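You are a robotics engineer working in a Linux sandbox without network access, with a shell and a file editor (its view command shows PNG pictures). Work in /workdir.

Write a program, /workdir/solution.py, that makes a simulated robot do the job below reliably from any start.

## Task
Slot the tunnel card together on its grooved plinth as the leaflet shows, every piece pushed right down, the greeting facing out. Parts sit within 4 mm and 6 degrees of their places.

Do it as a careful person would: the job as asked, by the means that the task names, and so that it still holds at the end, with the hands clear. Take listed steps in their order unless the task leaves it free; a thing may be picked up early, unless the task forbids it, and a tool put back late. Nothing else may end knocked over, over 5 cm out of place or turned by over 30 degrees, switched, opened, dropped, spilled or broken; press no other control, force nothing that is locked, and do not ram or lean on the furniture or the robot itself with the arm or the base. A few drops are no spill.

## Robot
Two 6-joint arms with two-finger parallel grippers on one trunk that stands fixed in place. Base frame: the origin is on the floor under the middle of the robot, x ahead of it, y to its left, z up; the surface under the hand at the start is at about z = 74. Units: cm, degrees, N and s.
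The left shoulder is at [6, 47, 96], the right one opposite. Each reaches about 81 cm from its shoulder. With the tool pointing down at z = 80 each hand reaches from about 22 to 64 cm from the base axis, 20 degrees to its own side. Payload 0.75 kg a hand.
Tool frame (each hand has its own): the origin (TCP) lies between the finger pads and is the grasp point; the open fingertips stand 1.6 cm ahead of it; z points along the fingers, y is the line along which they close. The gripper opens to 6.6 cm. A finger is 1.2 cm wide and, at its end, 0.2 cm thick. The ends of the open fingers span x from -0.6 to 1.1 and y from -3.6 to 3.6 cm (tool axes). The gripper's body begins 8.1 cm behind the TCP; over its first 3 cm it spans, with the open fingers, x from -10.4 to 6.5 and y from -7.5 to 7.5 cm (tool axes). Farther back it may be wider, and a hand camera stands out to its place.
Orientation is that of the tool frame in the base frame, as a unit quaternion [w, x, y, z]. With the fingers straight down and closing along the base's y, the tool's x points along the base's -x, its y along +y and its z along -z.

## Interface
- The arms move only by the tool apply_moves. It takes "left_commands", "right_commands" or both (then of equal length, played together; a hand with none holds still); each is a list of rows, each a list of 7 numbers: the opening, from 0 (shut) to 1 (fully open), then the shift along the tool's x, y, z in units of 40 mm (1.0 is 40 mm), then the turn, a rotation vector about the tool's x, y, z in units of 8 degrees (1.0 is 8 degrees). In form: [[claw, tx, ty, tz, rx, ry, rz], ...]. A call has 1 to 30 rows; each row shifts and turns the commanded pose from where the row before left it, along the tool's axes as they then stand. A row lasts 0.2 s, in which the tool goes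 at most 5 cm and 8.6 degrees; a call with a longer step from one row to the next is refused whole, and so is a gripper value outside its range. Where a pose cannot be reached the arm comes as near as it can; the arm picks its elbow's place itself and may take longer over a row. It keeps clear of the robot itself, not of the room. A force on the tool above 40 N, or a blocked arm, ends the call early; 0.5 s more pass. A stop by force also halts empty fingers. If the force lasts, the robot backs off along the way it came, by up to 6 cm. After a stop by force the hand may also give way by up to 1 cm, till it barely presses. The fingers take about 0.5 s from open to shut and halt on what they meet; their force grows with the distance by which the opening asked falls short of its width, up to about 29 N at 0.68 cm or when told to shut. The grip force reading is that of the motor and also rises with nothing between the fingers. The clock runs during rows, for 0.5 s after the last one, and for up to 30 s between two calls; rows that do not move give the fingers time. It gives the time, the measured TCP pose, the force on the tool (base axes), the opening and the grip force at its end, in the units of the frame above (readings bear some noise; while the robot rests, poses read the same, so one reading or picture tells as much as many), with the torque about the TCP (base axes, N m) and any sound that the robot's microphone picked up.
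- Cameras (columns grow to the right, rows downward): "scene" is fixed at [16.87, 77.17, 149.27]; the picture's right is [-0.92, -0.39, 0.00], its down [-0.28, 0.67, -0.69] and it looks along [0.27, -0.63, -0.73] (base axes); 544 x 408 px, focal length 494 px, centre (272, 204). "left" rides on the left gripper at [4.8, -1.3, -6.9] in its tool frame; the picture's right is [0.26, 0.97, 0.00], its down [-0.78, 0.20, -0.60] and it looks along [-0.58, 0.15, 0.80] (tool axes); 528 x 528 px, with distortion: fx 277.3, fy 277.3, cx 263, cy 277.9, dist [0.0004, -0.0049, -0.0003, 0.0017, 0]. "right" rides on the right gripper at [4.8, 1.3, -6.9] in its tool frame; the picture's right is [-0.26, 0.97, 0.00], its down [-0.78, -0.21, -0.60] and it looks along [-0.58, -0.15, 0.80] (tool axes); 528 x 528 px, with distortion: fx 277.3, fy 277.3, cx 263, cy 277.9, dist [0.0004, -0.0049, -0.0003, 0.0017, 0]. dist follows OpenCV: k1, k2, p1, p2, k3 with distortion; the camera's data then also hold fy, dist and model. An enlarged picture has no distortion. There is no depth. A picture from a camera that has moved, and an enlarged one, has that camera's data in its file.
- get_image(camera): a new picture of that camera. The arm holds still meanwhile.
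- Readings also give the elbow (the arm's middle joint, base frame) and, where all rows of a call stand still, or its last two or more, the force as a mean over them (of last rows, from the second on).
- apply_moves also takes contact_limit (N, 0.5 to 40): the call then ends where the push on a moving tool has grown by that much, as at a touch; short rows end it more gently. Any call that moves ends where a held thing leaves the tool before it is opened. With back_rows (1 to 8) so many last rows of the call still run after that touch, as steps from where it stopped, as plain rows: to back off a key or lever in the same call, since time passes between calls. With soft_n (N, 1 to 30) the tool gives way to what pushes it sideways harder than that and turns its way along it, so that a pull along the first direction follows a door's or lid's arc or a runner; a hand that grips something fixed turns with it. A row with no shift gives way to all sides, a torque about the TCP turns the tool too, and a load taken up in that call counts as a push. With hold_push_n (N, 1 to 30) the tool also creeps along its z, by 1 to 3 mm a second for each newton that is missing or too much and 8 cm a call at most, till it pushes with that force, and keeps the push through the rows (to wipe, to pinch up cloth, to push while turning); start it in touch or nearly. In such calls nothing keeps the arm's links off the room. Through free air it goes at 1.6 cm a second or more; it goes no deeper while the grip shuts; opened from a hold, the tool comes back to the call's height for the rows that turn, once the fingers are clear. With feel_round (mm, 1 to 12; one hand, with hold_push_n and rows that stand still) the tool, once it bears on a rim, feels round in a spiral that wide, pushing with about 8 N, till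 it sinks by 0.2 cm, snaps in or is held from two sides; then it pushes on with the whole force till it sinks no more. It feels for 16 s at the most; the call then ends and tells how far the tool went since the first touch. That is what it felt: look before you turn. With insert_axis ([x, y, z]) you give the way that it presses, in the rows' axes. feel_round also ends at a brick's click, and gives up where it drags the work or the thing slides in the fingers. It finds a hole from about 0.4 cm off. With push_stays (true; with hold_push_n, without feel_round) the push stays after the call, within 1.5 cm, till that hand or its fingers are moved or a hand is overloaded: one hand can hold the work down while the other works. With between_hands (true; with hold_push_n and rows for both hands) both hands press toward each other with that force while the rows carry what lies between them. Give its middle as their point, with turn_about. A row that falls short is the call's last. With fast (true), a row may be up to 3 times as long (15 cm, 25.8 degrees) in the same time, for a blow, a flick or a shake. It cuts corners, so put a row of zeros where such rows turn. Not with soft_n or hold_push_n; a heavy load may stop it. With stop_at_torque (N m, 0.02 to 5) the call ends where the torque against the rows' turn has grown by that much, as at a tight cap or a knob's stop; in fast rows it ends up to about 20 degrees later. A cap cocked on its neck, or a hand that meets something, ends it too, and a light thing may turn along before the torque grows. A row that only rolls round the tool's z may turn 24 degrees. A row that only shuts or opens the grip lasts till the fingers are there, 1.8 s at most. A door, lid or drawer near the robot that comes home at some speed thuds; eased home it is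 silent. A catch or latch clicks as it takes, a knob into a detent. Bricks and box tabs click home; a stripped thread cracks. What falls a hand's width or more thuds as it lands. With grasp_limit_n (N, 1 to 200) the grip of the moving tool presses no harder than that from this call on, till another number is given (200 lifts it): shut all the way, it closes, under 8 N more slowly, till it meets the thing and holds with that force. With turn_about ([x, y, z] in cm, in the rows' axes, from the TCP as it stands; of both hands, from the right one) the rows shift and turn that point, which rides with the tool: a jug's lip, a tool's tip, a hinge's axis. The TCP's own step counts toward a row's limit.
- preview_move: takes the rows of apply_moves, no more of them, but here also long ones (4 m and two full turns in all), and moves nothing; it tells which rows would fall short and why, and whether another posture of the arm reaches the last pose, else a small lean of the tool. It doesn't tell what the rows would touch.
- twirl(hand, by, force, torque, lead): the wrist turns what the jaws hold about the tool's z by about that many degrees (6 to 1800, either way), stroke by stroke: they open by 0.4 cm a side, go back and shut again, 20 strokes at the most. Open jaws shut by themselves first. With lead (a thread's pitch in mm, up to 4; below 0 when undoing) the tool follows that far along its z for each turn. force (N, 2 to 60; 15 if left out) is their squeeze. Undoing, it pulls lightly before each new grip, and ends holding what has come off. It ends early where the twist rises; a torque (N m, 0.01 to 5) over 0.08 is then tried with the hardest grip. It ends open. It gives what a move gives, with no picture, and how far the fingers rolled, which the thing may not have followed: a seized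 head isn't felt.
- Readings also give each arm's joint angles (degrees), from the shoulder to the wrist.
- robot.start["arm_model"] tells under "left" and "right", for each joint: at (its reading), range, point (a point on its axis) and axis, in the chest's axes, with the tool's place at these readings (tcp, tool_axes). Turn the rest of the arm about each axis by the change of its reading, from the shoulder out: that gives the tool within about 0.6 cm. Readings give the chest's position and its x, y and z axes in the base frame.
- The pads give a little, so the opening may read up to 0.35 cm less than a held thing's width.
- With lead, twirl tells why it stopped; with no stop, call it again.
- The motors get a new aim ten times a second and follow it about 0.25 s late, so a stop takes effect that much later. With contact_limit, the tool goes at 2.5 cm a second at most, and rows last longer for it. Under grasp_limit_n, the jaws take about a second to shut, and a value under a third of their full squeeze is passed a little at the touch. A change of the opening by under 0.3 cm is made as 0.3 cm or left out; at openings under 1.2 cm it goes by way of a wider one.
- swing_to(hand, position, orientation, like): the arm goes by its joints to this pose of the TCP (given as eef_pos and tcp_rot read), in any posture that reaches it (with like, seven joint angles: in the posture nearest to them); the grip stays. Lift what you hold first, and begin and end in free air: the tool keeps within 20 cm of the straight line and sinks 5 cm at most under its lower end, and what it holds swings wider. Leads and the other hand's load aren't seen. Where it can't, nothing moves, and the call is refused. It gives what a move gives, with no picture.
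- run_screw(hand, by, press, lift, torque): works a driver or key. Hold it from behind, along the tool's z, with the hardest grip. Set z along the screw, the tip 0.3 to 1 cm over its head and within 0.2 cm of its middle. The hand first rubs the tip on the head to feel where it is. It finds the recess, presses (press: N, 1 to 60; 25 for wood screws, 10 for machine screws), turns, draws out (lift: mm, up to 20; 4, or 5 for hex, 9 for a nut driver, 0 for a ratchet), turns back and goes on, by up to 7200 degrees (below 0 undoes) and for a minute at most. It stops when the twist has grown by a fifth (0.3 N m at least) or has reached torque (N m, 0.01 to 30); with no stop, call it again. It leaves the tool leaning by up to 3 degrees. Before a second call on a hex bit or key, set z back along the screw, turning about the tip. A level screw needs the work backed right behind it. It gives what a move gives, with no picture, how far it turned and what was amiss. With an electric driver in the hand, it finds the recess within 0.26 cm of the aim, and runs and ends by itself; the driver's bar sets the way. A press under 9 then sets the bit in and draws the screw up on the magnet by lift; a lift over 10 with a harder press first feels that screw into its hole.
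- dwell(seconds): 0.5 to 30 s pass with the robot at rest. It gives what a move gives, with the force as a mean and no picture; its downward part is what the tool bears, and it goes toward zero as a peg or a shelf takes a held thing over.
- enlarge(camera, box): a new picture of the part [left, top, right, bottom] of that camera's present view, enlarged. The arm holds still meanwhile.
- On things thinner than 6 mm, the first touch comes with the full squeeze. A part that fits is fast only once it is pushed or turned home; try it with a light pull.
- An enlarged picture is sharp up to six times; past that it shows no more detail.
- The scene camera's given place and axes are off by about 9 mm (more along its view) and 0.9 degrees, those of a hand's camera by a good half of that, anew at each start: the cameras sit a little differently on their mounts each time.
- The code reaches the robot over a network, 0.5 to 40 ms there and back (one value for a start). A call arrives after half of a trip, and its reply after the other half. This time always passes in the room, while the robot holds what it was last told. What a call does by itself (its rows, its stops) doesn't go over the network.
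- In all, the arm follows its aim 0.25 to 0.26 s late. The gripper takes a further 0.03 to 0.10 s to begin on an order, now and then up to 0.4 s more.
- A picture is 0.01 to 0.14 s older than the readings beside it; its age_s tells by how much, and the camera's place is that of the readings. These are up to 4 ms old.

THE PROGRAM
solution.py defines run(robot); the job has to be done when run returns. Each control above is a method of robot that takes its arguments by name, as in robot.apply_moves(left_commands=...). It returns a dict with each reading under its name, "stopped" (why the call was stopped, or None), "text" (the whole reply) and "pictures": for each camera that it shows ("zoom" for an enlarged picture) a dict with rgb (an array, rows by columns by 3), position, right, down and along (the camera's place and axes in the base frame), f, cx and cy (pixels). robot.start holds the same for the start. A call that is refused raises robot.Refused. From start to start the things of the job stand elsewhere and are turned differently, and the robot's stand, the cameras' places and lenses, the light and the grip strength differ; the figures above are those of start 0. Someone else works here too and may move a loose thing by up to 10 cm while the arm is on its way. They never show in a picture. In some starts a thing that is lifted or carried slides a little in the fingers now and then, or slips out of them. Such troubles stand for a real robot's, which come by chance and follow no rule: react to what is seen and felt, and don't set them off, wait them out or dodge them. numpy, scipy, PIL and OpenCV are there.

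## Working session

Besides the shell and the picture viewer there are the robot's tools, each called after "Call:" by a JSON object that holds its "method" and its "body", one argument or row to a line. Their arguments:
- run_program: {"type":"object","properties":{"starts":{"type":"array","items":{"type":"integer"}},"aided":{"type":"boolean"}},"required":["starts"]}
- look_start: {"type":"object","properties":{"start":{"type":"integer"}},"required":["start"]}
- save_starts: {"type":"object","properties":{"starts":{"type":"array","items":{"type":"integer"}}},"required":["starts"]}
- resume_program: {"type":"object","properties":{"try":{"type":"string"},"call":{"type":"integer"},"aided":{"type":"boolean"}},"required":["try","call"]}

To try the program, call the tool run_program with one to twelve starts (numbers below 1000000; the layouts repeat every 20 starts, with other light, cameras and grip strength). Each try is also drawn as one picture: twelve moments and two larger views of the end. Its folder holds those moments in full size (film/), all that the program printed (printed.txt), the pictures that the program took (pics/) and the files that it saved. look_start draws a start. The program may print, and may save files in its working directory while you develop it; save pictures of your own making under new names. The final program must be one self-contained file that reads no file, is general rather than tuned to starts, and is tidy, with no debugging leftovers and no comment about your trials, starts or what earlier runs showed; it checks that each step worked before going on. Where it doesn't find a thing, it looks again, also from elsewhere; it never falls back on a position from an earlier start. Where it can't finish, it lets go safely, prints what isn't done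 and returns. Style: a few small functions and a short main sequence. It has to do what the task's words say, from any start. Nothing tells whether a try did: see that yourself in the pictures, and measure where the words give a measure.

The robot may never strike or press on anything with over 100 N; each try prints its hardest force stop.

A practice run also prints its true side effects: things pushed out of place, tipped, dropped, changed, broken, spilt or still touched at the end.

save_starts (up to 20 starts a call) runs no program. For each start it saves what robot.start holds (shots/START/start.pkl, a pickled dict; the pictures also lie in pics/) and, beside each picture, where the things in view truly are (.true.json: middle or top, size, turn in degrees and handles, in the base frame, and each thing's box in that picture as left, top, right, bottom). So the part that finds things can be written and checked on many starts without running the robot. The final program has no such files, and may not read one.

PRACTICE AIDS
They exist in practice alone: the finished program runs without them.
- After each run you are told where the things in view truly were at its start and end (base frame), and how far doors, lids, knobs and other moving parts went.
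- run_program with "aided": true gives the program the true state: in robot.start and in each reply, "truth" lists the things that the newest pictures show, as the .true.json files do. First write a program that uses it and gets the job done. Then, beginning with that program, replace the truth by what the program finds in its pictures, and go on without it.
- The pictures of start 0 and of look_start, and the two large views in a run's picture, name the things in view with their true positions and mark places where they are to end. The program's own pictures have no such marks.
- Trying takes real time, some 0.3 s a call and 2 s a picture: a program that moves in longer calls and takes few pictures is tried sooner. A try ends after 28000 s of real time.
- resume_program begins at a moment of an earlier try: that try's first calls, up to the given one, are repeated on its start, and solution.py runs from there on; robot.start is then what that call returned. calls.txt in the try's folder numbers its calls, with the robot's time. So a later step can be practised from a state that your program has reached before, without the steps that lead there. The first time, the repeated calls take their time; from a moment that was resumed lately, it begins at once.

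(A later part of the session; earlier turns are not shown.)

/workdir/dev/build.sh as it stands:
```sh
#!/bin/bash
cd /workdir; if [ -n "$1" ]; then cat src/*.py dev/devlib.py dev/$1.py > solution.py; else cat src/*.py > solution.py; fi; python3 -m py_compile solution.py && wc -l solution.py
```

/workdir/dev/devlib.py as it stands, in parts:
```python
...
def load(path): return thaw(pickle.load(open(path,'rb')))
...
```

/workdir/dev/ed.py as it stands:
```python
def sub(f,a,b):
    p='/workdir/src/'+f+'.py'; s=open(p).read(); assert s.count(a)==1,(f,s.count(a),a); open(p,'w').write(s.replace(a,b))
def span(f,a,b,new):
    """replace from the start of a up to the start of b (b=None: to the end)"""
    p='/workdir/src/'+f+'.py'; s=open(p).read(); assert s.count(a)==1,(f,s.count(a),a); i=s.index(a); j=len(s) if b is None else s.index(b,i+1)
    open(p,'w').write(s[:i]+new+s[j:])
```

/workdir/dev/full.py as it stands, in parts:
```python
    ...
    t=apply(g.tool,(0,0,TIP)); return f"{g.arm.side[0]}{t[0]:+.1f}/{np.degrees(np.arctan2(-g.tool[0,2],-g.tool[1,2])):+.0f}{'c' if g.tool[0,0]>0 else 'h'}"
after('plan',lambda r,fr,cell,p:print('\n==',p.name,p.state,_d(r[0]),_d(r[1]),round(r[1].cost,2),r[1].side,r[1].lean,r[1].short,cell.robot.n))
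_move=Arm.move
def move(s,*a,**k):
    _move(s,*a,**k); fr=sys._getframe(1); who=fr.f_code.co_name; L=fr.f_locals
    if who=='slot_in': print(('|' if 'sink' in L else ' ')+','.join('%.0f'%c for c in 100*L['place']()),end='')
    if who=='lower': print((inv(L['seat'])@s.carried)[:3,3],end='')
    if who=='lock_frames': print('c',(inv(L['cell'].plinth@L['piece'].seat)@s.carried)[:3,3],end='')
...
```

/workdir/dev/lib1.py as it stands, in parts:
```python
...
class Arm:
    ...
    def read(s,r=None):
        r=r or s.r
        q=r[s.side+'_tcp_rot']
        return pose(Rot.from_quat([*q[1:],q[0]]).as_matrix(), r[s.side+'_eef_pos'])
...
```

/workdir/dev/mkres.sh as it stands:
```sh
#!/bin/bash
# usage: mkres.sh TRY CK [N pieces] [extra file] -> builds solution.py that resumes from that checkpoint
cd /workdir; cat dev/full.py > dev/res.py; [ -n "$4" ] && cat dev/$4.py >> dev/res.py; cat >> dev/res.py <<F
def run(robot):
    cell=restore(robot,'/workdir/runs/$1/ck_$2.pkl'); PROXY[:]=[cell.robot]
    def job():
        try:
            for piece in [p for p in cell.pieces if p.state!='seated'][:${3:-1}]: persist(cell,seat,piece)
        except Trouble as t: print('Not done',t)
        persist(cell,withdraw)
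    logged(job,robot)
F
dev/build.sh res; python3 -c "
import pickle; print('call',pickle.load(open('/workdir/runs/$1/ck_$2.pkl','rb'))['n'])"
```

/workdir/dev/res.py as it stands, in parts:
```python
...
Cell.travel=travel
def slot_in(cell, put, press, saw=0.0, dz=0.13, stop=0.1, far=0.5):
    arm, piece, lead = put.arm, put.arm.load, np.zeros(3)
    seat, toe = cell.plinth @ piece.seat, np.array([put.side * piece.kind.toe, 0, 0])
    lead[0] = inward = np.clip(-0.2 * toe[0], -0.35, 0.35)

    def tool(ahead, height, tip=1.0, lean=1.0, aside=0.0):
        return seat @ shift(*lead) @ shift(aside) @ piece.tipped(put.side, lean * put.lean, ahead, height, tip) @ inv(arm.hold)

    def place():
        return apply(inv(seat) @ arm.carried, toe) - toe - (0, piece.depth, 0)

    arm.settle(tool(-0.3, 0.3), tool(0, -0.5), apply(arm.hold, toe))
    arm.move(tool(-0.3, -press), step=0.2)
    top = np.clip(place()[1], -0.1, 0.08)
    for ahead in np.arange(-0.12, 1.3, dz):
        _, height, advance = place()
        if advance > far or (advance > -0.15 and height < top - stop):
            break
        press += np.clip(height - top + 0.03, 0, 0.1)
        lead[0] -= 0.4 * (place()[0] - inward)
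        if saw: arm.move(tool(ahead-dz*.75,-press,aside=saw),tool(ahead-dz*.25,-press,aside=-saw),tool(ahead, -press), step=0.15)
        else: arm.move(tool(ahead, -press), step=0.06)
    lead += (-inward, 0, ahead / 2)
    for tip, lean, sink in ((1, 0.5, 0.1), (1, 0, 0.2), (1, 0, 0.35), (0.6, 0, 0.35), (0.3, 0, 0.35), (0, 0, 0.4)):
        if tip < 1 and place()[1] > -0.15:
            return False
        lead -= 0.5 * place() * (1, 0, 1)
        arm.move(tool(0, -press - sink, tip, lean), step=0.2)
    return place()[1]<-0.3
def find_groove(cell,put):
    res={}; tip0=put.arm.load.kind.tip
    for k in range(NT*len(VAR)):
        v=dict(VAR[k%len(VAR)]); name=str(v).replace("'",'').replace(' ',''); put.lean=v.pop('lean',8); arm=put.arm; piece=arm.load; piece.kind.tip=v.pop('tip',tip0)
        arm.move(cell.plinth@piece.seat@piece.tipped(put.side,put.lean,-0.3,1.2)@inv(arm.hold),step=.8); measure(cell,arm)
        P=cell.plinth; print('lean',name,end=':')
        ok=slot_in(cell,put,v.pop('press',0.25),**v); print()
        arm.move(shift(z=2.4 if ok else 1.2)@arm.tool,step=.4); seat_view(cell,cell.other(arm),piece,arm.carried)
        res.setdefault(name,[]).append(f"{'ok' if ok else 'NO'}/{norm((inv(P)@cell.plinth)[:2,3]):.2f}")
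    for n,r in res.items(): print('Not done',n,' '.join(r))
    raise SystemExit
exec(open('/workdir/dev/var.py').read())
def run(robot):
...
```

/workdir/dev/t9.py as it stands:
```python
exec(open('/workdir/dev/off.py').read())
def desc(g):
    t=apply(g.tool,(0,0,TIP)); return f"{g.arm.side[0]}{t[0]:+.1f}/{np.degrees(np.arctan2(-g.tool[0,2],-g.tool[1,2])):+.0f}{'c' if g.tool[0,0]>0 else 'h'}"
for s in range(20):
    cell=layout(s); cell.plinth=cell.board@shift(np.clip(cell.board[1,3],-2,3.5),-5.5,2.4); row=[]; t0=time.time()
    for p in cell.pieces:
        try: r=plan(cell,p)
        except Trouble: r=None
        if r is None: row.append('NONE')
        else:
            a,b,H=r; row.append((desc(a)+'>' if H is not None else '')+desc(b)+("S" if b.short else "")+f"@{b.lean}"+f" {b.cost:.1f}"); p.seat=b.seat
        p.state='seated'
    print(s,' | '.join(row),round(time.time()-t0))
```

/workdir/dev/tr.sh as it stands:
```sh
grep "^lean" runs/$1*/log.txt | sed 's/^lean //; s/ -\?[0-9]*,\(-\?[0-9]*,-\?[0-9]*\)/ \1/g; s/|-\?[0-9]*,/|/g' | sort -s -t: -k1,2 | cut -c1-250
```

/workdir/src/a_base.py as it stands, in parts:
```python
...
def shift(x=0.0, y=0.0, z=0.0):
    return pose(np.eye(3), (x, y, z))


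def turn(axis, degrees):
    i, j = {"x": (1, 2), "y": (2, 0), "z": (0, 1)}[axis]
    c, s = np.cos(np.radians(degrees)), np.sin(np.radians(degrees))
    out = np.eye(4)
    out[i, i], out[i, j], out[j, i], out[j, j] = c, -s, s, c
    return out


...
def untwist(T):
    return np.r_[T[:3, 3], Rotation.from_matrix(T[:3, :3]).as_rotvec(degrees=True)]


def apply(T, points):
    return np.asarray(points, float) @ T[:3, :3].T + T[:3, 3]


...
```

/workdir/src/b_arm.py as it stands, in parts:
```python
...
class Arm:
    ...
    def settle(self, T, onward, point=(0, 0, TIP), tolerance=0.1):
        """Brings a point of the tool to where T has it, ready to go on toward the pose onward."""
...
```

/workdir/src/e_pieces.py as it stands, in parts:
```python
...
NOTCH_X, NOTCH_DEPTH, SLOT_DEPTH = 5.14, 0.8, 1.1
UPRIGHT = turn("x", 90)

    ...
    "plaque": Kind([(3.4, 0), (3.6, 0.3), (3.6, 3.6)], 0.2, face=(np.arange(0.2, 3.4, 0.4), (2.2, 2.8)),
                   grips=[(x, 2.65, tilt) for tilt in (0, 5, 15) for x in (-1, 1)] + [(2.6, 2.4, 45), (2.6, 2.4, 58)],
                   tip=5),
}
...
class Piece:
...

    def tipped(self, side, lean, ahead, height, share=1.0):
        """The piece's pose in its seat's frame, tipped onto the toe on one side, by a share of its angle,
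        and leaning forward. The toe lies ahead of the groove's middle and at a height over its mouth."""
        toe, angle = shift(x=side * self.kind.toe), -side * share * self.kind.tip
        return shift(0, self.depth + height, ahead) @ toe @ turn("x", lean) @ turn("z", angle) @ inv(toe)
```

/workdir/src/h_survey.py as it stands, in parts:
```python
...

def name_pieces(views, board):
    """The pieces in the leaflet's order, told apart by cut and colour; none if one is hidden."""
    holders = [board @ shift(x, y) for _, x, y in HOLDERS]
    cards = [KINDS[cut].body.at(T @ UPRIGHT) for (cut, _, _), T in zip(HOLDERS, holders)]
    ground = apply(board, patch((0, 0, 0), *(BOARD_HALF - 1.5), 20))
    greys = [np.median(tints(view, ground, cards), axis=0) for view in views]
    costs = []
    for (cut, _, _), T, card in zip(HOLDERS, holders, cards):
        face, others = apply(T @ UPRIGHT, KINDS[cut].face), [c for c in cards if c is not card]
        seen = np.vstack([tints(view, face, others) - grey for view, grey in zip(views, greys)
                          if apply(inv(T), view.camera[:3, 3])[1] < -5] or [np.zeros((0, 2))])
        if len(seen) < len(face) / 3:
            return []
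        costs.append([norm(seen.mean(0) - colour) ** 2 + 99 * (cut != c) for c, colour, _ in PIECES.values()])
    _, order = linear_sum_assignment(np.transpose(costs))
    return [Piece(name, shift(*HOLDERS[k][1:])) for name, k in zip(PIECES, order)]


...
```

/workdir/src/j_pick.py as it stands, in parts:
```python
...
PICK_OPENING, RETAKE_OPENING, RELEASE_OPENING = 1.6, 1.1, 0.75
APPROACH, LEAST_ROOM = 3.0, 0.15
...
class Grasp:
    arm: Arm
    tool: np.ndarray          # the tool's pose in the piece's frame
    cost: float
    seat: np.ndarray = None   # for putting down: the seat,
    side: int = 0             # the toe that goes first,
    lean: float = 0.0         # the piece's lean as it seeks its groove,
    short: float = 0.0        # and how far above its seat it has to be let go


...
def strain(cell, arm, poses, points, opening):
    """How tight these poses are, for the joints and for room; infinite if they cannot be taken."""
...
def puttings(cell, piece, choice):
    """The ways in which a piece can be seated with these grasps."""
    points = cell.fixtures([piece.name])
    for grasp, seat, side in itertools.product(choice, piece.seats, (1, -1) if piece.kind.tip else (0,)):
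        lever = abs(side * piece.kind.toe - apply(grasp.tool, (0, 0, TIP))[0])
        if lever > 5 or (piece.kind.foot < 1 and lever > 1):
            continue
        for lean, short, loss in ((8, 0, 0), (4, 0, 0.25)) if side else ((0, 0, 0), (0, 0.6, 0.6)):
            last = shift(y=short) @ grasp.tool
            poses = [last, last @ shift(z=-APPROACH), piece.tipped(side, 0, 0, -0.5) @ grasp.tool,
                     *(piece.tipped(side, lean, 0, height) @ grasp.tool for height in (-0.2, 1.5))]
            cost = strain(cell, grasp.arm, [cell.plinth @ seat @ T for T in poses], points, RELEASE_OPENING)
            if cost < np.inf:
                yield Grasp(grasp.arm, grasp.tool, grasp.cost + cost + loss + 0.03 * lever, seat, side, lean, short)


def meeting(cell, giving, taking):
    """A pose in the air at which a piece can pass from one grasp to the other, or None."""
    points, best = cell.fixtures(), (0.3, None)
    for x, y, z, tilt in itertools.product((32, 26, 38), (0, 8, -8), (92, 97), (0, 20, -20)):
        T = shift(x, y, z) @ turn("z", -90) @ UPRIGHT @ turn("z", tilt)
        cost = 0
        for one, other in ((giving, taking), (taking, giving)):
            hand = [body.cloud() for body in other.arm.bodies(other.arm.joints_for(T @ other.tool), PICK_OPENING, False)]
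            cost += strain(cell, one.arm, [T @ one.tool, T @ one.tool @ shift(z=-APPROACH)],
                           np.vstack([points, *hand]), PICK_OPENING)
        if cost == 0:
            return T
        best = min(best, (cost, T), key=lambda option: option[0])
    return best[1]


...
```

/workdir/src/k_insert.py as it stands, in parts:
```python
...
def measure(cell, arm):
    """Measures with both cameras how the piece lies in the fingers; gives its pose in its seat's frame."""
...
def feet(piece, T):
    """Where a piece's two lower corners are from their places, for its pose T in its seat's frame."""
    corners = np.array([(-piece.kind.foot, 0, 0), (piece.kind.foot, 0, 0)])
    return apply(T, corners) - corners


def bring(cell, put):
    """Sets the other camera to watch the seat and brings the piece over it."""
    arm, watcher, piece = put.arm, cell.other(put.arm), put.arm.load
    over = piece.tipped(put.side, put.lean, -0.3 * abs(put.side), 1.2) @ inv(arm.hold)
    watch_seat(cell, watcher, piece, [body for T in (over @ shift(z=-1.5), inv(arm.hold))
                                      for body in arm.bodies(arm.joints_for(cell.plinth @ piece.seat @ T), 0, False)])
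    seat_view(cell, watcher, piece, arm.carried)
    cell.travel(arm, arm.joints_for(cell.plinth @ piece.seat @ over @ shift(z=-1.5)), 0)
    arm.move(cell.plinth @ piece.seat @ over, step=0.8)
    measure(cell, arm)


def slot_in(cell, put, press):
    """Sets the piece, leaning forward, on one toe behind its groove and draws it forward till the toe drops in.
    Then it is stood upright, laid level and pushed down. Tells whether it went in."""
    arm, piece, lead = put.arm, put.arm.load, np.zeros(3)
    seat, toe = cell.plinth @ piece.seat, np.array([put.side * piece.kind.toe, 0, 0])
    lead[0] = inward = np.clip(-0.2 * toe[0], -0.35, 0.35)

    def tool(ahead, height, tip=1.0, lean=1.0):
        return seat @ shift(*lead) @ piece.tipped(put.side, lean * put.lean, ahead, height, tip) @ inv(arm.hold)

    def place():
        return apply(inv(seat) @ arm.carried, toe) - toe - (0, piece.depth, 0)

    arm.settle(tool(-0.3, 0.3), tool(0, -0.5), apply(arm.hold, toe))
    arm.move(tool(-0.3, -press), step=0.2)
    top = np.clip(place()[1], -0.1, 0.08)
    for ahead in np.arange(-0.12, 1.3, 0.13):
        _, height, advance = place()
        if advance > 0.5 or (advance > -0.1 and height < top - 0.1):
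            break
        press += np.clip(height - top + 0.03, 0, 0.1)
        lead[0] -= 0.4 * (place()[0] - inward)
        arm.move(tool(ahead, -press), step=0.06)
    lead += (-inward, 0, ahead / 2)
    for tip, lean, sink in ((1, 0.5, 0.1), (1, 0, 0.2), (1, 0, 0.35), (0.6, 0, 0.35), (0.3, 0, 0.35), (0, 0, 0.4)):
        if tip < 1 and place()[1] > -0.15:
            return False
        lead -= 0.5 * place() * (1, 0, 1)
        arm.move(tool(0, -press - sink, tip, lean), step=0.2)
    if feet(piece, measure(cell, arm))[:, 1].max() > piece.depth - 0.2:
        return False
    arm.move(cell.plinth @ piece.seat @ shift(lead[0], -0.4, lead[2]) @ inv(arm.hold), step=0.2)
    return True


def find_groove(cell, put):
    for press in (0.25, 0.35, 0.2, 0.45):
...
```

```bash
cd /workdir; bash dev/tr.sh 044; cat > dev/var.py <<'E'
NT=4; VAR=[dict(saw=0.3,lean=0),dict(saw=0.3,lean=4),dict(saw=0.3,lean=8),dict(saw=0.3,lean=4,dz=0.09,tip=14)]
E
dev/mkres.sh 039_start65 blue 1 x14
```

```text
{saw:0.3,lean:0,tip:8}: 3,-33 2,-26 2,-8 -1,0 -22,20|-31,14|-36,10|-52,-4|-75,3|-66,5|-67,-2
{saw:0.3,lean:4,tip:8}: 2,-25 2,-21 -1,-4 -0,2 -30,14|-44,7|-55,4|-81,8|-77,0|-66,2|-62,2
{saw:0.3,lean:2,tip:8,dz:0.09}: 1,-40 1,-32 2,-24 1,-20 2,-17 -1,-6 -40,11|-51,2|-59,-0|-73,-1|-90,6|-87,6|-77,6
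{saw:0.3,lean:0,dz:0.09}: -3,-31 -1,-18 -3,-8 -3,4 -47,13|-53,13|-50,-6|-73,-3|-78,6|-73,6|-78,5
{saw:0.3,lean:0,tip:8}: 2,-28 2,-24 3,-10 0,-1 -26,22|-44,18|-45,6|-53,-14|-80,9|-73,8|-75,7
{saw:0.3,lean:4,tip:8}: 0,-32 2,-23 0,-12 -1,-1 -25,17|-43,8|-50,5|-51,-1|-83,6|-67,5|-63,6
{saw:0.3,lean:2,tip:8,dz:0.09}: -0,-35 -2,-29 0,-14 -2,-12 -3,-0 -4,13 -42,25|-43,23|-60,15|-71,10|-90,7|-88,6|-82,3
{saw:0.3,lean:0,dz:0.09}: 3,-25 1,-26 -2,-18 -0,-5 -2,10 -36,20|-48,17|-58,16|-65,1|-78,5|-75,7|-76,3
{saw:0.3,lean:0,tip:8}: 18,-51 12,-42 4,-30 -0,-10 -6,0|-9,-9|-8,-11|-10,-11
{saw:0.3,lean:4,tip:8}: 10,-25 8,-29 3,-17 0,-8 -3,6|-2,-3|-2,-9|-2,-14
{saw:0.3,lean:2,tip:8,dz:0.09}: 1,-26 -1,-27 -2,-17 -4,-17 -4,-7 -5,-3 -29,11|-26,-4|-29,-6|-30,-10|-93,2|-73,6|-51,8
{saw:0.3,lean:0,dz:0.09}: 3,-35 -1,-29 -1,-21 -4,-6 -3,0 -13,11|-14,6|-16,-1|-18,-10|-22,-13|-26,-2|-28,5
{saw:0.3,lean:0,tip:8}: -0,-31 -2,-29 0,-21 -4,-9 -2,3 -41,20|-37,16|-45,-6|-56,-2|-67,6|-50,4|-42,6
{saw:0.3,lean:4,tip:8}: 1,-31 1,-29 0,-6 0,5 -36,15|-18,2|-19,-1|-47,-5|-81,4|-74,6|-61,5
{saw:0.3,lean:2,tip:8,dz:0.09}: 0,-22 3,-33 -1,-23 -1,-19 -0,-12 -26,4|-14,3|-15,-4|-48,-8|-78,4|-75,-0|-58,1
{saw:0.3,lean:0,dz:0.09}: -2,-37 -5,-36 -5,-28 -6,-15 -4,-9 -3,5 -32,17|-50,12|-61,1|-90,1|-96,1|-84,1|-71,2
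1657 solution.py
call 484
```

Call:
{"method": "resume_program", "body": {
  "try": "039_start65",
  "call": 484
}}

```text
start 65: the program ran to its end; ended at 1354 s after 158 calls; force stops 1, the hardest at 40 N; side effects: none; picture: runs/045_start65/film.png
truly, at the start (base frame, cm): grooved plinth middle [36.1, 3.3, 76.3], turned 101.0 degrees; yellow back panel middle [51.7, 36.2, 80.7], turned -90.0 degrees; purple frame middle [41.9, -27.4, 80.7], turned -90.0 degrees; green frame middle [32.4, 36.2, 80.7], turned -90.0 degrees; pink frame middle [51.4, -27.4, 80.7], turned -90.0 degrees; white frame middle [41.9, 36.2, 80.7], turned -90.0 degrees; slotted strip middle [46.7, 21.2, 76.8], turned -90.0 degrees; slotted strip middle [37.2, 21.2, 76.8], turned -90.0 degrees; orange card butterfly middle [32.7, -24.6, 78.1], turned -90.0 degrees; blue card butterfly middle [32.7, -12.6, 78.1], turned -90.0 degrees; greeting plaque middle [44.7, -12.4, 76.9], turned -90.0 degrees; grey project board middle [41.7, 4.4, 75.1], turned -90.0 degrees; tunnel card leaflet middle [70.5, -2.9, 87.3], turned -83.0 degrees
truly, at the end (base frame, cm): grooved plinth middle [34.9, 0.3, 76.3], turned -86.0 degrees; yellow back panel middle [40.7, 0.7, 81.9], turned -86.0 degrees; purple frame middle [38.7, 0.6, 81.9], turned -86.0 degrees; green frame middle [36.7, 0.4, 81.9], turned -86.0 degrees; pink frame middle [34.7, 0.3, 81.9], turned -86.0 degrees; white frame middle [32.7, 0.1, 81.9], turned -86.0 degrees; slotted strip middle [37.0, -4.7, 87.3], turned -176.0 degrees; slotted strip middle [36.3, 5.6, 87.3], turned 4.0 degrees; orange card butterfly middle [30.4, 5.3, 79.3], turned -87.0 degrees; blue card butterfly middle [32.4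, -11.2, 77.2], turned -89.0 degrees; greeting plaque middle [44.6, -12.3, 76.9], turned -90.0 degrees
the right arm was held up: stopped in row 3 (right hand): the force on the tool passed its limit at 40 N (the readings are from after the sto
no way to seat the blue butterfly.
no way to seat the blue butterfly.
no way to seat the blue butterfly.
no way to seat the blue butterfly.
no way to seat the blue butterfly.
Not done too many setbacks
```

```bash
cd /workdir; bash dev/tr.sh 045
```

```text
{saw:0.3,lean:0}: 9,-27 6,-35 5,-16 6,-16 6,7 9,19 -30,40|-30,39|-36,28|-57,23|-87,10|-94,7|-101,4
{saw:0.3,lean:4}: 2,-19 12,-24 2,-20 4,-9 1,10 -46,43|-62,43|-82,35|-97,15|-119,7|-116,10|-115,-0
{saw:0.3,lean:8}: 3,-27 4,-24 4,-7 2,16 -25,20|-36,29|-48,21|-60,21|-94,19|-94,18|-99,5
{saw:0.3,lean:4,dz:0.09,tip:14}:
```

```bash
cd /workdir; python3 - <<'E'
exec(open('/workdir/dev/ed.py').read())
span('e_pieces','    def tipped(',None,'''    def tipped(self, side, height, share=1.0):
        """The piece's pose in its seat's frame, with the toe on one side at a height over the groove's mouth.
        It is tipped onto that toe and leans a little forward, by a share of the full angles."""
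        toe, angles = shift(x=side * self.kind.toe), share * np.array([abs(side) * LEAN, -side * self.kind.tip])
        return shift(y=self.depth + height) @ toe @ turn("x", angles[0]) @ turn("z", angles[1]) @ inv(toe)
''')
sub('e_pieces','UPRIGHT = turn("x", 90)','UPRIGHT, LEAN = turn("x", 90), 3.0')
sub('e_pieces','''(2.6, 2.4, 58)],
                   tip=5),''','''(2.6, 2.4, 58)],
                   tip=8),''')
sub('j_pick','''    lean: float = 0.0         # the piece's lean as it seeks its groove,
''','')
span('j_pick','        for lean, short, loss in','def meeting','''        for short in (0,) if side else (0, 0.6):
            last = shift(y=short) @ grasp.tool
            poses = [last, last @ shift(z=-APPROACH), *(piece.tipped(side, y) @ grasp.tool for y in (-0.5, 1.5))]
            cost = strain(cell, grasp.arm, [cell.plinth @ seat @ T for T in poses], points, RELEASE_OPENING)
            if cost < np.inf:
                yield Grasp(grasp.arm, grasp.tool, grasp.cost + cost + short + 0.03 * lever, seat, side, short)


''')
sub('k_insert','over = piece.tipped(put.side, put.lean, -0.3 * abs(put.side), 1.2) @ inv(arm.hold)','over = piece.tipped(put.side, 1.2) @ inv(arm.hold)')
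span('k_insert','def slot_in(','def find_groove','''def slot_in(cell, put, press):
    """Sets the piece on one toe behind its groove and works it forward, rubbing it to and fro against
    friction, till the toe drops in. Then it is laid level and pushed down. Tells whether it went in."""
    arm, piece = put.arm, put.arm.load
    seat, toe = cell.plinth @ piece.seat, np.array([put.side * piece.kind.toe, 0, 0])
    inward = np.clip(-0.2 * toe[0], -0.35, 0.35)
    lead = np.array([inward, 0, -0.3])

    def tool(height, share=1.0, aside=0.0):
        return seat @ shift(*lead) @ shift(aside) @ piece.tipped(put.side, height, share) @ inv(arm.hold)

    def place():
        return apply(inv(seat) @ arm.carried, toe) - toe - (0, piece.depth, 0)

    arm.settle(tool(0.3), tool(-0.5), apply(arm.hold, toe))
    arm.move(tool(-press), step=0.2)
    drop = -0.2
    while place()[1] > drop:
        along, height, ahead = place()
        if ahead > 0.6 or lead[2] > 1.3:
            return False
        drop = max(min(height, 0.03) - 0.1, -0.2) if ahead > -0.25 else -0.2
        press += np.clip(height, 0, 0.08) + 0.02
        lead += (0.4 * (inward - along), 0, 0.1)
        arm.move(tool(-press, aside=0.3), tool(-press, aside=-0.3), tool(-press), step=0.15)
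    lead -= (inward, 0, 0.1)
    for share, sink in ((1, 0.1), (0.8, 0.25), (0.55, 0.35), (0.3, 0.35), (0, 0.4)):
        lead -= 0.4 * place() * (1, 0, 1)
        arm.move(tool(-press - sink, share), step=0.2)
    if feet(piece, measure(cell, arm))[:, 1].max() > piece.depth - 0.2:
        return False
    arm.move(cell.plinth @ piece.seat @ shift(lead[0], -0.4, lead[2]) @ inv(arm.hold), step=0.2)
    return True


''')
E
sed -i 's/,r\[1\].side,r\[1\].lean,r\[1\].short/,r[1].side,r[1].short/' dev/full.py; sed -i 's/+f"@{b.lean}"//' dev/t9.py
cat > dev/x11.py <<'E'
def find_groove(cell,put):
    res=[]; arm=put.arm; piece=arm.load
    for k in range(NT):
        P=cell.plinth; print('lean',end=' :')
        ok=slot_in(cell,put,0.25); low=feet(piece,measure(cell,arm))[:,1].max()
        arm.move(shift(z=2.4 if ok else 1.2)@arm.tool,step=.4)
        arm.move(cell.plinth@piece.seat@piece.tipped(put.side,1.2)@inv(arm.hold),step=.8); measure(cell,arm)
        res.append(f"{'ok' if ok else 'NO'}{low:+.2f}/{norm((inv(P)@cell.plinth)[:2,3]):.2f}")
    print('Not done',piece.name,' '.join(res)); _fg(cell,put)
NT=5
E
sed -i '1i _fg=find_groove' dev/x11.py
cat > dev/tr.sh <<'E'
grep "^lean" runs/$1*/log.txt | sed 's/^lean //; s/P [01].*//;  s/ -\?[0-9]*,\(-\?[0-9]*,-\?[0-9]*\)/ \1/g; s/|-\?[0-9]*,/|/g' | cut -c1-200
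E
dev/mkres.sh 039_start67 orang 3 x11
```

```text
1625 solution.py
call 411
```

Call:
{"method": "resume_program", "body": {
  "try": "039_start67",
  "call": 411
}}

```text
start 67: the program ran to its end; ended at 1633 s after 535 calls; force stops 0; side effects: none; picture: runs/046_start67/film.png
truly, at the start (base frame, cm): grooved plinth middle [40.5, 17.9, 76.3], turned 170.0 degrees; yellow back panel middle [51.4, 51.0, 80.7], turned -91.0 degrees; purple frame middle [40.9, -12.5, 80.7], turned -91.0 degrees; green frame middle [32.1, 51.2, 80.7], turned -91.0 degrees; pink frame middle [50.4, -12.6, 80.7], turned -91.0 degrees; white frame middle [41.6, 51.1, 80.7], turned -91.0 degrees; slotted strip middle [46.3, 36.1, 76.8], turned -91.0 degrees; slotted strip middle [36.8, 36.2, 76.8], turned -91.0 degrees; orange card butterfly middle [31.8, -9.6, 78.1], turned -91.0 degrees; blue card butterfly middle [31.9, 2.4, 78.1], turned -91.0 degrees; greeting plaque middle [43.9, 2.5, 76.9], turned -91.0 degrees; grey project board middle [41.1, 19.3, 75.1], turned -91.0 degrees; tunnel card leaflet middle [72.5, 14.6, 87.3], turned -97.0 degrees
truly, at the end (base frame, cm): grooved plinth middle [34.4, 16.4, 76.3], turned -93.0 degrees; yellow back panel middle [40.2, 16.0, 81.9], turned -93.0 degrees; purple frame middle [38.2, 16.2, 81.9], turned -93.0 degrees; green frame middle [36.2, 16.3, 81.9], turned -93.0 degrees; pink frame middle [34.2, 16.4, 81.9], turned -93.0 degrees; white frame middle [32.2, 16.5, 81.9], turned -93.0 degrees; slotted strip middle [35.9, 11.1, 87.3], turned 176.0 degrees; slotted strip middle [36.5, 21.5, 87.3], turned -3.0 degrees; orange card butterfly middle [30.5, 21.9, 79.3], turned -93.0 degrees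; blue card butterfly middle [29.9, 11.4, 79.3], turned -92.0 degrees; greeting plaque middle [28.2, 16.7, 78.1], turned -93.0 degrees; grey project board middle [41.0, 19.3, 75.1], turned -91.0 degrees
the plinth is not where it was.
Not done orange butterfly ok+0.02/0.18 ok+0.01/0.09 ok+0.05/0.22 ok+0.04/0.13 ok-0.00/0.20
Not done blue butterfly ok-0.01/0.08 ok-0.02/0.17 ok-0.05/0.15 ok-0.05/0.32 ok-0.01/0.12
Not done greeting plaque ok-0.01/0.14 ok-0.02/0.15 ok-0.01/0.13 ok-0.00/0.19 ok-0.00/0.10
```

```bash
cd /workdir; bash dev/tr.sh 046; dev/mkres.sh 039_start65 yello 3 x11
```

```text
: 2,-40 4,-38 6,-40 2,-34 -0,-33 0,-25 -2,-9 -25,9|-45,8|-64,12|-81,12|-85,10|-93,8
: 1,-40 -2,-44 -1,-42 1,-32 2,-26 2,-16 1,-8 -24,12|-38,12|-65,15|-78,13|-95,10|-97,10
: 3,-42 2,-50 5,-39 4,-24 3,-22 1,-8 -4,-1 -20,20|-44,22|-64,18|-81,14|-87,12|-100,12
: 6,-44 6,-43 3,-47 3,-34 2,-24 2,-15 1,-10 -10,11|-21,11|-24,9|-70,10|-82,12|-96,12
: 5,-41 4,-52 5,-41 3,-36 3,-24 1,-13 -11,7|-16,7|-25,5|-51,-0|-71,6|-84,6
: 6,-29 8,-29 5,-24 4,-16 -70,6|-75,3|-103,-0|-113,2|-114,-4|-113,-2
: 8,-31 8,-32 7,-28 5,-25 6,-15 -83,-6|-83,-3|-109,-0|-113,-1|-114,-2|-113,3
: 5,-35 3,-32 3,-23 3,-14 -15,-7|-28,-7|-56,-8|-61,-4|-76,-3|-71,3
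: 6,-35 5,-16 6,-13 -49,-10|-49,-8|-77,-4|-88,-4|-87,-1|-89,8
: 5,-18 5,-18 6,-13 4,-9 -52,-4|-53,-5|-70,-4|-87,-0|-99,6|-97,2
: 5,-34 5,-33 5,-31 2,-22 1,-16 1,-14 1,0 -42,16|-54,19|-90,19|-98,18|-92,17|-90,14
: -1,-25 0,-29 1,-14 -1,-10 -1,-5 -21,14|-39,7|-73,1|-69,6|-77,4|-69,8
: -2,-31 3,-35 1,-29 1,-24 0,-15 -1,-5 -37,12|-45,10|-67,10|-84,11|-88,7|-84,9
: 0,-23 1,-27 0,-23 -2,-10 -1,-6 -3,1 -29,16|-43,13|-62,11|-73,12|-72,13|-80,8
: 0,-29 2,-29 1,-31 1,-27 -2,-20 -1,-10 -1,-2 -37,10|-58,15|-80,11|-82,13|-84,11|-83,8
1625 solution.py
call 136
```

Call:
{"method": "resume_program", "body": {
  "try": "039_start65",
  "call": 136
}}

```text
start 65: the program ran to its end; ended at 1721 s after 823 calls; force stops 0; side effects: none; picture: runs/047_start65/film.png
truly, at the start (base frame, cm): grooved plinth middle [36.1, 3.3, 76.3], turned 101.0 degrees; yellow back panel middle [51.7, 36.2, 80.7], turned -90.0 degrees; purple frame middle [41.9, -27.4, 80.7], turned -90.0 degrees; green frame middle [32.4, 36.2, 80.7], turned -90.0 degrees; pink frame middle [51.4, -27.4, 80.7], turned -90.0 degrees; white frame middle [41.9, 36.2, 80.7], turned -90.0 degrees; slotted strip middle [46.7, 21.2, 76.8], turned -90.0 degrees; slotted strip middle [37.2, 21.2, 76.8], turned -90.0 degrees; orange card butterfly middle [32.7, -24.6, 78.1], turned -90.0 degrees; blue card butterfly middle [32.7, -12.6, 78.1], turned -90.0 degrees; greeting plaque middle [44.7, -12.4, 76.9], turned -90.0 degrees; grey project board middle [41.7, 4.4, 75.1], turned -90.0 degrees; tunnel card leaflet middle [70.5, -2.9, 87.3], turned -83.0 degrees
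truly, at the end (base frame, cm): grooved plinth middle [33.3, 7.2, 76.3], turned -94.0 degrees; yellow back panel middle [39.3, 6.7, 81.9], turned -94.0 degrees; purple frame middle [37.1, 6.9, 81.9], turned -94.0 degrees; green frame middle [35.1, 7.1, 81.9], turned -94.0 degrees; pink frame middle [51.3, -27.4, 80.7], turned -90.0 degrees; white frame middle [41.7, 36.2, 80.7], turned -90.0 degrees; slotted strip middle [46.6, 21.2, 76.8], turned -90.0 degrees; slotted strip middle [37.1, 21.2, 76.8], turned -90.0 degrees; orange card butterfly middle [32.6, -24.6, 78.1], turned -90.0 degrees; blue card butterfly middle [32.4, -12.5, 78.1], turned -90.0 degrees; greeting plaque middle [44.6, -12.4, 76.9], turned -90.0 degrees
the purple frame does not find its groove.
the purple frame is not seen in the fingers.
Not done yellow back panel ok+0.11/0.56 ok+0.09/0.55 ok+0.06/0.26 ok+0.08/0.40 ok+0.06/0.24
Not done purple frame NO+1.21/0.06 ok+0.16/0.46 NO+1.31/0.17 NO+1.18/0.02 NO+1.24/0.91
Not done purple frame ok+0.07/0.55 ok+0.06/0.45 ok+0.07/0.12 ok+0.04/0.08 ok+0.11/0.09
Not done green frame ok+0.02/0.43 ok+0.06/0.70 ok+0.04/0.65 ok+0.14/0.70 ok+0.18/0.67
```

```bash
cd /workdir; bash dev/tr.sh 047; grep -B3 -A3 "not where" runs/046*/log.txt | cut -c1-250
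```

```text
: 8,-33 7,-38 6,-23 6,-23 3,-14 0,-6 -41,14|-66,15|-89,21|-116,15|-105,1|-86,-20
: -1,-32 -2,-5 -11,9 -14,14 -39,22|-34,23|-51,25|-52,12|-57,8|-50,-18
: 7,-38 7,-29 6,-32 7,-16 -38,1|-52,10|-63,12|-86,6|-87,1|-98,2
: 3,-44 3,-29 3,-17 -26,3|-31,5|-46,7|-63,5|-64,5|-71,-3
: 4,-36 5,-27 5,-26 -37,5|-31,4|-59,10|-78,6|-86,4|-91,4
: 7,-35 4,-17 4,-21 4,-16 4,-16 4,-6 0,15 0,24 -1,28 -2,26 -4,47 -4,42 -3,59 -2,67CATCH False
: 7,-33 5,-37 4,-28 5,-21 3,-15 5,-10 3,-5 3,6 2,16 -3,24 -23,45|-25,34|-83,38|-119,29|-119,5|-106,-2
: 5,-37 5,-30 5,-21 4,-25 1,-20 0,-12 1,-5 -2,11 -4,21 -3,18 -3,26 -3,35 -6,41 -7,52 -8,63CATCH False
: 6,-40 3,-38 6,-29 4,-17 4,-18 3,-13 4,-9 1,4 -1,13 -3,23 -5,33 -3,35 -5,52 -5,56 -4,68CATCH False
: 5,-34 11,-33 5,-27 4,-14 3,-4 1,0 0,3 -0,10 -3,25 -4,28 -6,33 -10,43 -11,48 -11,53 -12,65CATCH False
: 5,-39 6,-38 7,-25 4,-22 5,-16 6,-11 4,-2 5,4 -24,27|-72,28|-96,29|-117,16|-109,11|-85,-12
: 3,-28 4,-42 0,-36 2,-26 -23,-4|-15,1|-29,5|-59,8|-73,6|-81,3
: 0,-34 1,-42 -1,-27 -23,-1|-29,-1|-43,2|-55,1|-69,6|-71,-2
: 1,-43 -1,-45 -1,-33 -1,-19 1,-16 -25,0|-33,2|-57,1|-73,5|-82,6|-81,0
: 2,-37 0,-41 2,-32 0,-22 0,-21 -32,-2|-37,5|-53,5|-80,6|-92,10|-92,-3
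: 1,-33 -21,-1|-22,-5|-43,-4|-50,-6|-55,-0|-69,-6
: 8,-44 7,-24 5,-19 4,-11 -19,12|-17,8|-81,22|-94,10|-94,-6|-71,-23
: 8,-39 8,-40 7,-29 5,-22 4,-12 -21,9|-21,10|-69,12|-97,8|-101,5|-84,-6
: 5,-38 2,-30 3,-18 -16,4|-17,7|-25,3|-71,12|-91,6|-75,-7
: 8,-41 7,-39 4,-32 1,-25 -2,-1 -15,17|-19,17|-66,12|-94,11|-98,-4|-87,-17
|16,-119,7CATCH True
P 0.32 [ 0.01  0.08 -0.03] 
RAISED seat_view < inspect < w < put_in < seat < seat < persist 932
Setback: the plinth is not where it was.
board [ 40.91  19.12 -91.08] 0.59
CHECKPOINT greet2 943
P 0.63 [-0.06 -0.03 -0.01] 0.95 0.96 d [ 0.05  0.04 -0.03  0.01  0.06 -0.37] INSPECT [ 0.05  0.06 -0.02  0.05  0.02 -0.03] seated 945
```

```bash
cd /workdir; grep -A3 "^lean" runs/047*/log.txt | cut -c1-420 | sed -n '1,8p;22,44p'
```

```text
lean : 41,8,-33 45,7,-38 52,6,-23 43,6,-23 46,3,-14 41,0,-6 41,-41,14|-8,-66,15|-22,-89,21|-24,-116,15|-18,-105,1|-4,-86,-20P 0.77 [-0.48  0.02  0.09] 0.78 0.78 0.78 d [-0.06 -0.01  0.01 -0.41 -0.26 -1.4 ] at [ 0.06  0.16  0.01 -0.6  -0.21 -1.33] 171
|-32,-119,-31CATCH True
P 0.77 [ 0.04  0.04 -0.31] 0.78 0.79 0.78 d [-0.03 -0.02  0.01 -0.66 -0.42 -0.01] at [ 0.08  0.06 -0.   -0.71 -0.02  0.47] 175
P 0.86 [-0.11  0.    0.48] 0.79 0.79 0.79 d [ 0.02 -0.   -0.02  0.94  0.76 -0.01] at [ 0.09  2.59 -0.25  3.53  0.    4.97] 180
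lean : 40,-1,-32 53,-2,-5 45,-11,9 35,-14,14 25,-39,22|16,-34,23|-3,-51,25|-2,-52,12|-6,-57,8|5,-50,-18P 0.75 [-0.52 -0.04  0.25] 0.71 0.75 0.75 d [-0.01  0.    0.01 -0.72  0.08 -3.44] at [-0.01  0.4   0.   -1.08 -0.29 -3.07] 196
|-40,-115,-19CATCH True
P 0.77 [ 0.01  0.08 -0.36] 0.70 0.70 0.69 d [ 0.04  0.01 -0.01 -0.38 -0.39 -0.17] at [ 0.07  0.05  0.02 -0.53 -0.2   0.35] 200
P 0.87 [-0.04 -0.02  0.13] 0.70 0.70 0.70 d [ 0.02  0.   -0.01  1.16  0.41 -0.06] at [ 0.17  2.77  0.06  3.89 -0.19  5.23] 205
lean : -38,7,-35 -45,4,-17 -47,4,-21 -37,4,-16 -41,4,-16 -41,4,-6 -42,0,15 -38,0,24 -39,-1,28 -41,-2,26 -25,-4,47 -25,-4,42 -24,-3,59 -25,-2,67CATCH False
P 0.69 [ 0.04 -0.04 -0.22] 0.46 0.78 0.78 d [ 0.   -0.05 -0.02  0.53 -0.38  5.38] at [ 0.73  1.19  0.32  4.08 -0.47 -0.16] 334
P 0.82 [-0.   -0.01 -0.  ] 0.85 0.85 0.85 d [ 0.04  0.03  0.01 -0.4  -0.14 -0.16] at [ 0.19  3.2  -0.18  2.97 -0.25 -5.21] 339
lean : -34,7,-33 -47,5,-37 -51,4,-28 -45,5,-21 -50,3,-15 -46,5,-10 -36,3,-5 -40,3,6 -45,2,16 -44,-3,24 -40,-23,45|-14,-25,34|30,-83,38|34,-119,29|19,-119,5|6,-106,-2P 0.78 [ 0.4  -0.04  0.11] 0.78 0.79 0.79 d [-0.    0.09  0.   -0.88  0.64  0.97] at [-0.07  0.11 -0.01 -1.05  0.02  0.54] 361
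|21,-108,-3CATCH True
P 0.71 [-0.02  0.04  0.21] 0.74 0.71 0.71 d [-0.02 -0.02  0.01 -0.83  0.35  0.28] at [-0.06  0.11 -0.04 -0.84 -0.16 -0.51] 365
P 0.81 [ 0.09  0.01 -0.26] 0.84 0.83 0.83 d [ 0.02 -0.07 -0.01  1.26 -0.81 -0.07] at [-0.03  2.62 -0.55  4.12 -0.86 -5.19] 370
lean : -39,5,-37 -65,5,-30 -41,5,-21 -43,4,-25 -51,1,-20 -37,0,-12 -47,1,-5 -42,-2,11 -45,-4,21 -37,-3,18 -37,-3,26 -35,-3,35 -40,-6,41 -34,-7,52 -31,-8,63CATCH False
P 0.74 [ 0.12 -0.08 -0.43] 0.36 0.47 0.60 d [ 0.    0.1  -0.03  1.57 -0.45  7.44] at [ 1.04  1.11  0.03  5.37 -0.3   1.74] 390
P 0.81 [ 0.   -0.03 -0.08] 0.78 0.78 0.78 d [ 0.02 -0.09  0.04 -1.44  0.33  0.06] at [ 0.08  2.69 -0.    1.34  0.53 -5.07] 395
lean : -43,6,-40 -51,3,-38 -47,6,-29 -41,4,-17 -36,4,-18 -38,3,-13 -39,4,-9 -37,1,4 -34,-1,13 -36,-3,23 -35,-5,33 -28,-3,35 -33,-5,52 -27,-5,56 -31,-4,68CATCH False
P 0.72 [ 0.02 -0.02 -0.13] 0.34 0.78 0.77 d [ 0.01 -0.02 -0.    0.7  -0.11  5.99] at [ 0.84  1.18  0.34  4.52 -0.12 -0.03] 418
P 0.76 [-0.    0.    0.01] 0.83 0.83 0.83 d [ 0.    0.03  0.   -0.57  0.13 -0.16] at [ 0.3   2.86 -0.19  2.44 -0.14 -5.45] 423
lean : -38,5,-34 -52,11,-33 -45,5,-27 -47,4,-14 -44,3,-4 -49,1,0 -42,0,3 -41,-0,10 -29,-3,25 -39,-4,28 -33,-6,33 -45,-10,43 -35,-11,48 -41,-11,53 -24,-12,65CATCH False
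P 0.65 [ 0.56 -0.25 -0.88] 0.30 0.43 0.79 d [ 0.01  0.02 -0.    1.02 -0.73 10.38] at [ 1.1   0.75 -0.06  5.05 -0.32  4.32] 443
P 0.82 [ 0.23 -0.21 -0.1 ] 0.80 0.79 0.79 d [ 0.02 -0.01  0.01 -0.99  0.91 -0.04] at [-0.02  2.75 -0.2   1.98  0.95 -5.16] 448
Not done purple frame NO+1.21/0.06 ok+0.16/0.46 NO+1.31/0.17 NO+1.18/0.02 NO+1.24/0.91
--
lean : 41,5,-39 33,6,-38 40,7,-25 38,4,-22 35,5,-16 40,6,-11 44,4,-2 46,5,4 42,-24,27|-6,-72,28|-27,-96,29|-23,-117,16|-9,-109,11|-1,-85,-12P 0.8 [-0.57 -0.05 -1.79] 0.56 0.60 0.58 d [-0.08 -0.03 -0.16 -0.36 -1.73 -1.53] at [ 0.06  0.11 -0.02 -0.35  0.27 -1.15] 618
|-30,-116,-28CATCH True
P 0.82 [ 0.03  0.05 -0.06] 0.60 0.69 0.69 d [-0.    0.03 -0.04 -0.57  0.14 -0.18] at [ 0.06  0.03 -0.02 -0.39  0.15  0.34] 622
P 0.87 [-0.01 -0.01  0.06] 0.75 0.76 0.76 d [ 0.01 -0.03 -0.    0.94  0.61  0.12] at [-0.11  2.78 -0.11  3.77  0.5   5.33] 627
lean : 35,3,-28 35,4,-42 48,0,-36 28,2,-26 37,-23,-4|12,-15,1|14,-29,5|-7,-59,8|-17,-73,6|-14,-81,3P 0.86 [-0.31 -0.1   0.31] 0.59 0.58 0.57 d [-0.02 -0.   -0.01 -0.15  0.34 -1.26] at [-0.07  0.13  0.02 -0.16 -0.07 -1.45] 643
```

```bash
cd /workdir; cat > dev/st.py <<'E'
import sys,glob,re
for R in sorted(glob.glob(f'/workdir/runs/{sys.argv[1]}*')):
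    t=open(R+'/log.txt').read(); row=[]
    for blk in t.split('\n== ')[1:]:
        P=[[float(x) for x in m.split()] for m in re.findall(r'P [01]\.\d+ \[([^\]]*)\]',blk)][2:]
        mv=sum((p[0]**2+p[1]**2)**.5+abs(p[2])*.12 for p in P)
        row.append(blk[:3]+('F'*blk.count('CATCH False'))+('!' if 'Setback' in blk else '')+f' {mv:.1f}')
    print(R[-2:] if R[-3]=='t' else R[-3:],' '.join(row))
E
python3 dev/st.py 039; grep -h -A5 "== purple" runs/039_start6[0-3]/log.txt | grep "|" | cut -c1-330
```

```text
60 yel 0.2 pur 0.3 greF 0.2 pin 0.4 whiF 0.2 lef 0.0 rig 0.0 oraF 0.6 blu 0.4 greF 0.5
61 yel 0.2 pur 0.1 gre 0.2 pin 0.1 whi 0.2 lef 0.0 rig 0.1 ora! 0.0
62 yel 0.2 pur 0.1 greF 0.3 pin 0.1 whiFFF 0.5 lef 0.0 rig 0.0 oraFF 0.3 blu 0.3 gre 0.0
63 yelF 0.1 purFFF 0.2 greF 0.1 pin 0.1 whiFF 0.2 lef 0.1 rig! 0.1 rig 0.0 oraFF 0.3 blu 0.2 greFF 0.1
64 yel 0.1 pur 0.4 gre 0.1 pinF 0.3 whiFF 0.2 lef 0.1 rig 0.0 oraF 0.2 blu 0.4 gre 0.1
65 yel 0.2 pur 0.4 gre 0.2 pin 0.4 whi 0.1 lef 0.2 rig 0.0 ora 0.3 blu 0.5 gre 0.1
66 yel 0.2 pur 0.2 greF 0.3 pin! 0.0 pin! 0.0 pin! 0.0 pin! 0.0 pin! 0.0 pin! 0.0
67 yel 0.3 pur 0.2 gre 0.2 pinF 0.1 whi 0.2 lef 0.1 rig 0.1 oraF 0.2 blu 0.4 greFFFF! 0.2 greFFFF! 0.3
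68 yel 0.2 pur 0.5 greFFF 0.2 pinF 0.1 whiFF 0.4 lef 0.0 rig 0.0 ora 0.4 bluF 0.3 gre 0.4
69 yel 0.1 pur 0.2 gre 0.1 pin 0.3 whi 0.1 lef 0.0 rig 0.1 ora 0.2 blu 0.4 gre 0.2
70 yel 0.0 pur 0.1 greF 0.2 pinFFF 0.2 whiF 0.2 lef 0.0 rig 0.0 ora 0.2 blu 0.2 gre! 0.0 greFF 0.4
71 yel 0.1 pur 0.3 gre 0.1 pinF 0.1 whiF 0.1 lef 0.0 rig 0.0 oraF 0.2 blu 0.4 gre 0.3
 -12,3,-29 -12,3,-29 -13,0,-20 -4,-1,-8 3,-8,1|5,-17,7|3,-27,7|-2,-52,7|9,-52,9|2,-67,8|5,-68,4P 0.87 [ 0.16 -0.09 -0.53] 0.76 0.77 0.76 d [ 0.02 -0.01 -0.    0.39 -0.48 -0.17] at [ 0.07  0.45  0.    0.06  0.27 -0.05] 215
 -8,2,-30 -14,-1,-26 -2,1,-13 4,-2,-9 4,-2,-3 12,-13,11|1,-25,9|-1,-36,5|-10,-45,1|5,-60,6|6,-56,5|6,-70,1P 0.8 [ 0.06 -0.03 -0.21] 0.74 0.75 0.74 d [ 0.    0.    0.   -0.24 -0.12  0.12] at [-0.05  0.54 -0.04  0.06 -0.15  0.17] 216
 -19,4,-20 -21,6,-19 -9,0,-9 -2,1,-6 2,-0,3 3,1,14 7,-5,23 9,-3,25 10,-7,32|5,-19,12|-0,-23,6|-3,-39,2|-6,-49,10|1,-46,12|2,-55,6P 0.82 [ 0.06 -0.01 -0.14] 0.78 0.78 0.78 d [ 0.03  0.01 -0.   -0.13  0.05 -0.27] at [ 0.07  0.65  0.01  0.02  0.12 -0.2 ] 179
 8,-2,-34 7,-1,-29 -1,-6,-5 -4,-5,-0 5,-1,10 -2,-4,26 1,-4,32 -0,-3,42 4,-5,61|18,-1,17|24,-6,3|21,-4,5CATCH False
```

```bash
cd /workdir; cat > dev/x14.py <<'E'
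def slot_in(cell, put, press, saw=0.3, dz=0.1, grow=0.0, st=0.15):
    arm, piece = put.arm, put.arm.load
    seat, toe = cell.plinth @ piece.seat, np.array([put.side * piece.kind.toe, 0, 0])
    inward = np.clip(-0.2 * toe[0], -0.4, 0.4)
    lead = np.array([inward, 0, -0.3])

    def tool(height, share=1.0, aside=0.0):
        return seat @ shift(*lead) @ shift(aside) @ piece.tipped(put.side, height, share) @ inv(arm.hold)

    def place():
        return apply(inv(seat) @ arm.carried, toe) - toe - (0, piece.depth, 0)

    arm.settle(tool(0.3), tool(-0.5), apply(arm.hold, toe))
    arm.move(tool(-press), step=0.2)
    drop = -0.2
    while place()[1] > drop:
        along, height, ahead = place()
        if ahead > 0.6 or lead[2] > 1.3:
            return False
        drop = max(min(height, 0.03) - 0.1, -0.2) if ahead > -0.25 else -0.2
        press += np.clip(height-0.06, 0, 0.08) + grow
        lead += (0.4 * (inward - along), 0, dz)
        arm.move(tool(-press, aside=saw), tool(-press, aside=-saw), tool(-press), step=st)
    lead -= (0.6*inward, 0, 0.1)
    for share, sink in ((1, 0.15), (0.8, 0.3), (0.55, 0.4), (0.3, 0.45), (0, 0.5)):
        lead -= 0.4 * place() * (1, 0, 1)
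        arm.move(tool(-press - sink, share), step=0.2)
    return True
def find_groove(cell,put):
    global LEAN
    res={}; tip0=put.arm.load.kind.tip
    for k in range(NT*len(VAR)):
        v=dict(VAR[k%len(VAR)]); name=str(v).replace("'",'').replace(' ',''); LEAN=v.pop('lean',3); arm=put.arm; piece=arm.load; piece.kind.tip=v.pop('tip',tip0)
        arm.move(cell.plinth@piece.seat@piece.tipped(put.side,1.2)@inv(arm.hold),step=.8); measure(cell,arm)
        P=cell.plinth; H=arm.hold; print('lean',name,end=':')
        ok=slot_in(cell,put,v.pop('press',0.25),**v); print(); low=feet(piece,measure(cell,arm))[:,1].max()
        res.setdefault(name,[]).append(f"{'ok' if ok and low<1 else 'NO'}/{norm((inv(P)@cell.plinth)[:2,3]):.2f}/{untwist(inv(H)@arm.hold)[5]:+.0f}")
        arm.move(shift(z=2.4 if ok else 1.2)@arm.tool,step=.4)
    for n,r in res.items(): print('Not done',n,' '.join(r))
    raise SystemExit
exec(open('/workdir/dev/var.py').read())
E
cat > dev/var.py <<'E'
NT=4; VAR=[dict(),dict(tip=8),dict(tip=8,saw=0.15),dict(tip=8,saw=0),dict(tip=8,press=0.12),dict(tip=11)]
E
cat > dev/tr.sh <<'E'
grep "^lean" runs/$1*/log.txt | sed 's/^lean //; s/P [01].*//;  s/ -\?[0-9]*,\(-\?[0-9]*,-\?[0-9]*\)/ \1/g; s/|.*//' | sort -s -t'}' -k1,1 | cut -c1-200
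E
dev/mkres.sh 039_start65 purpl 1 x14
```

```text
1655 solution.py
call 177
```

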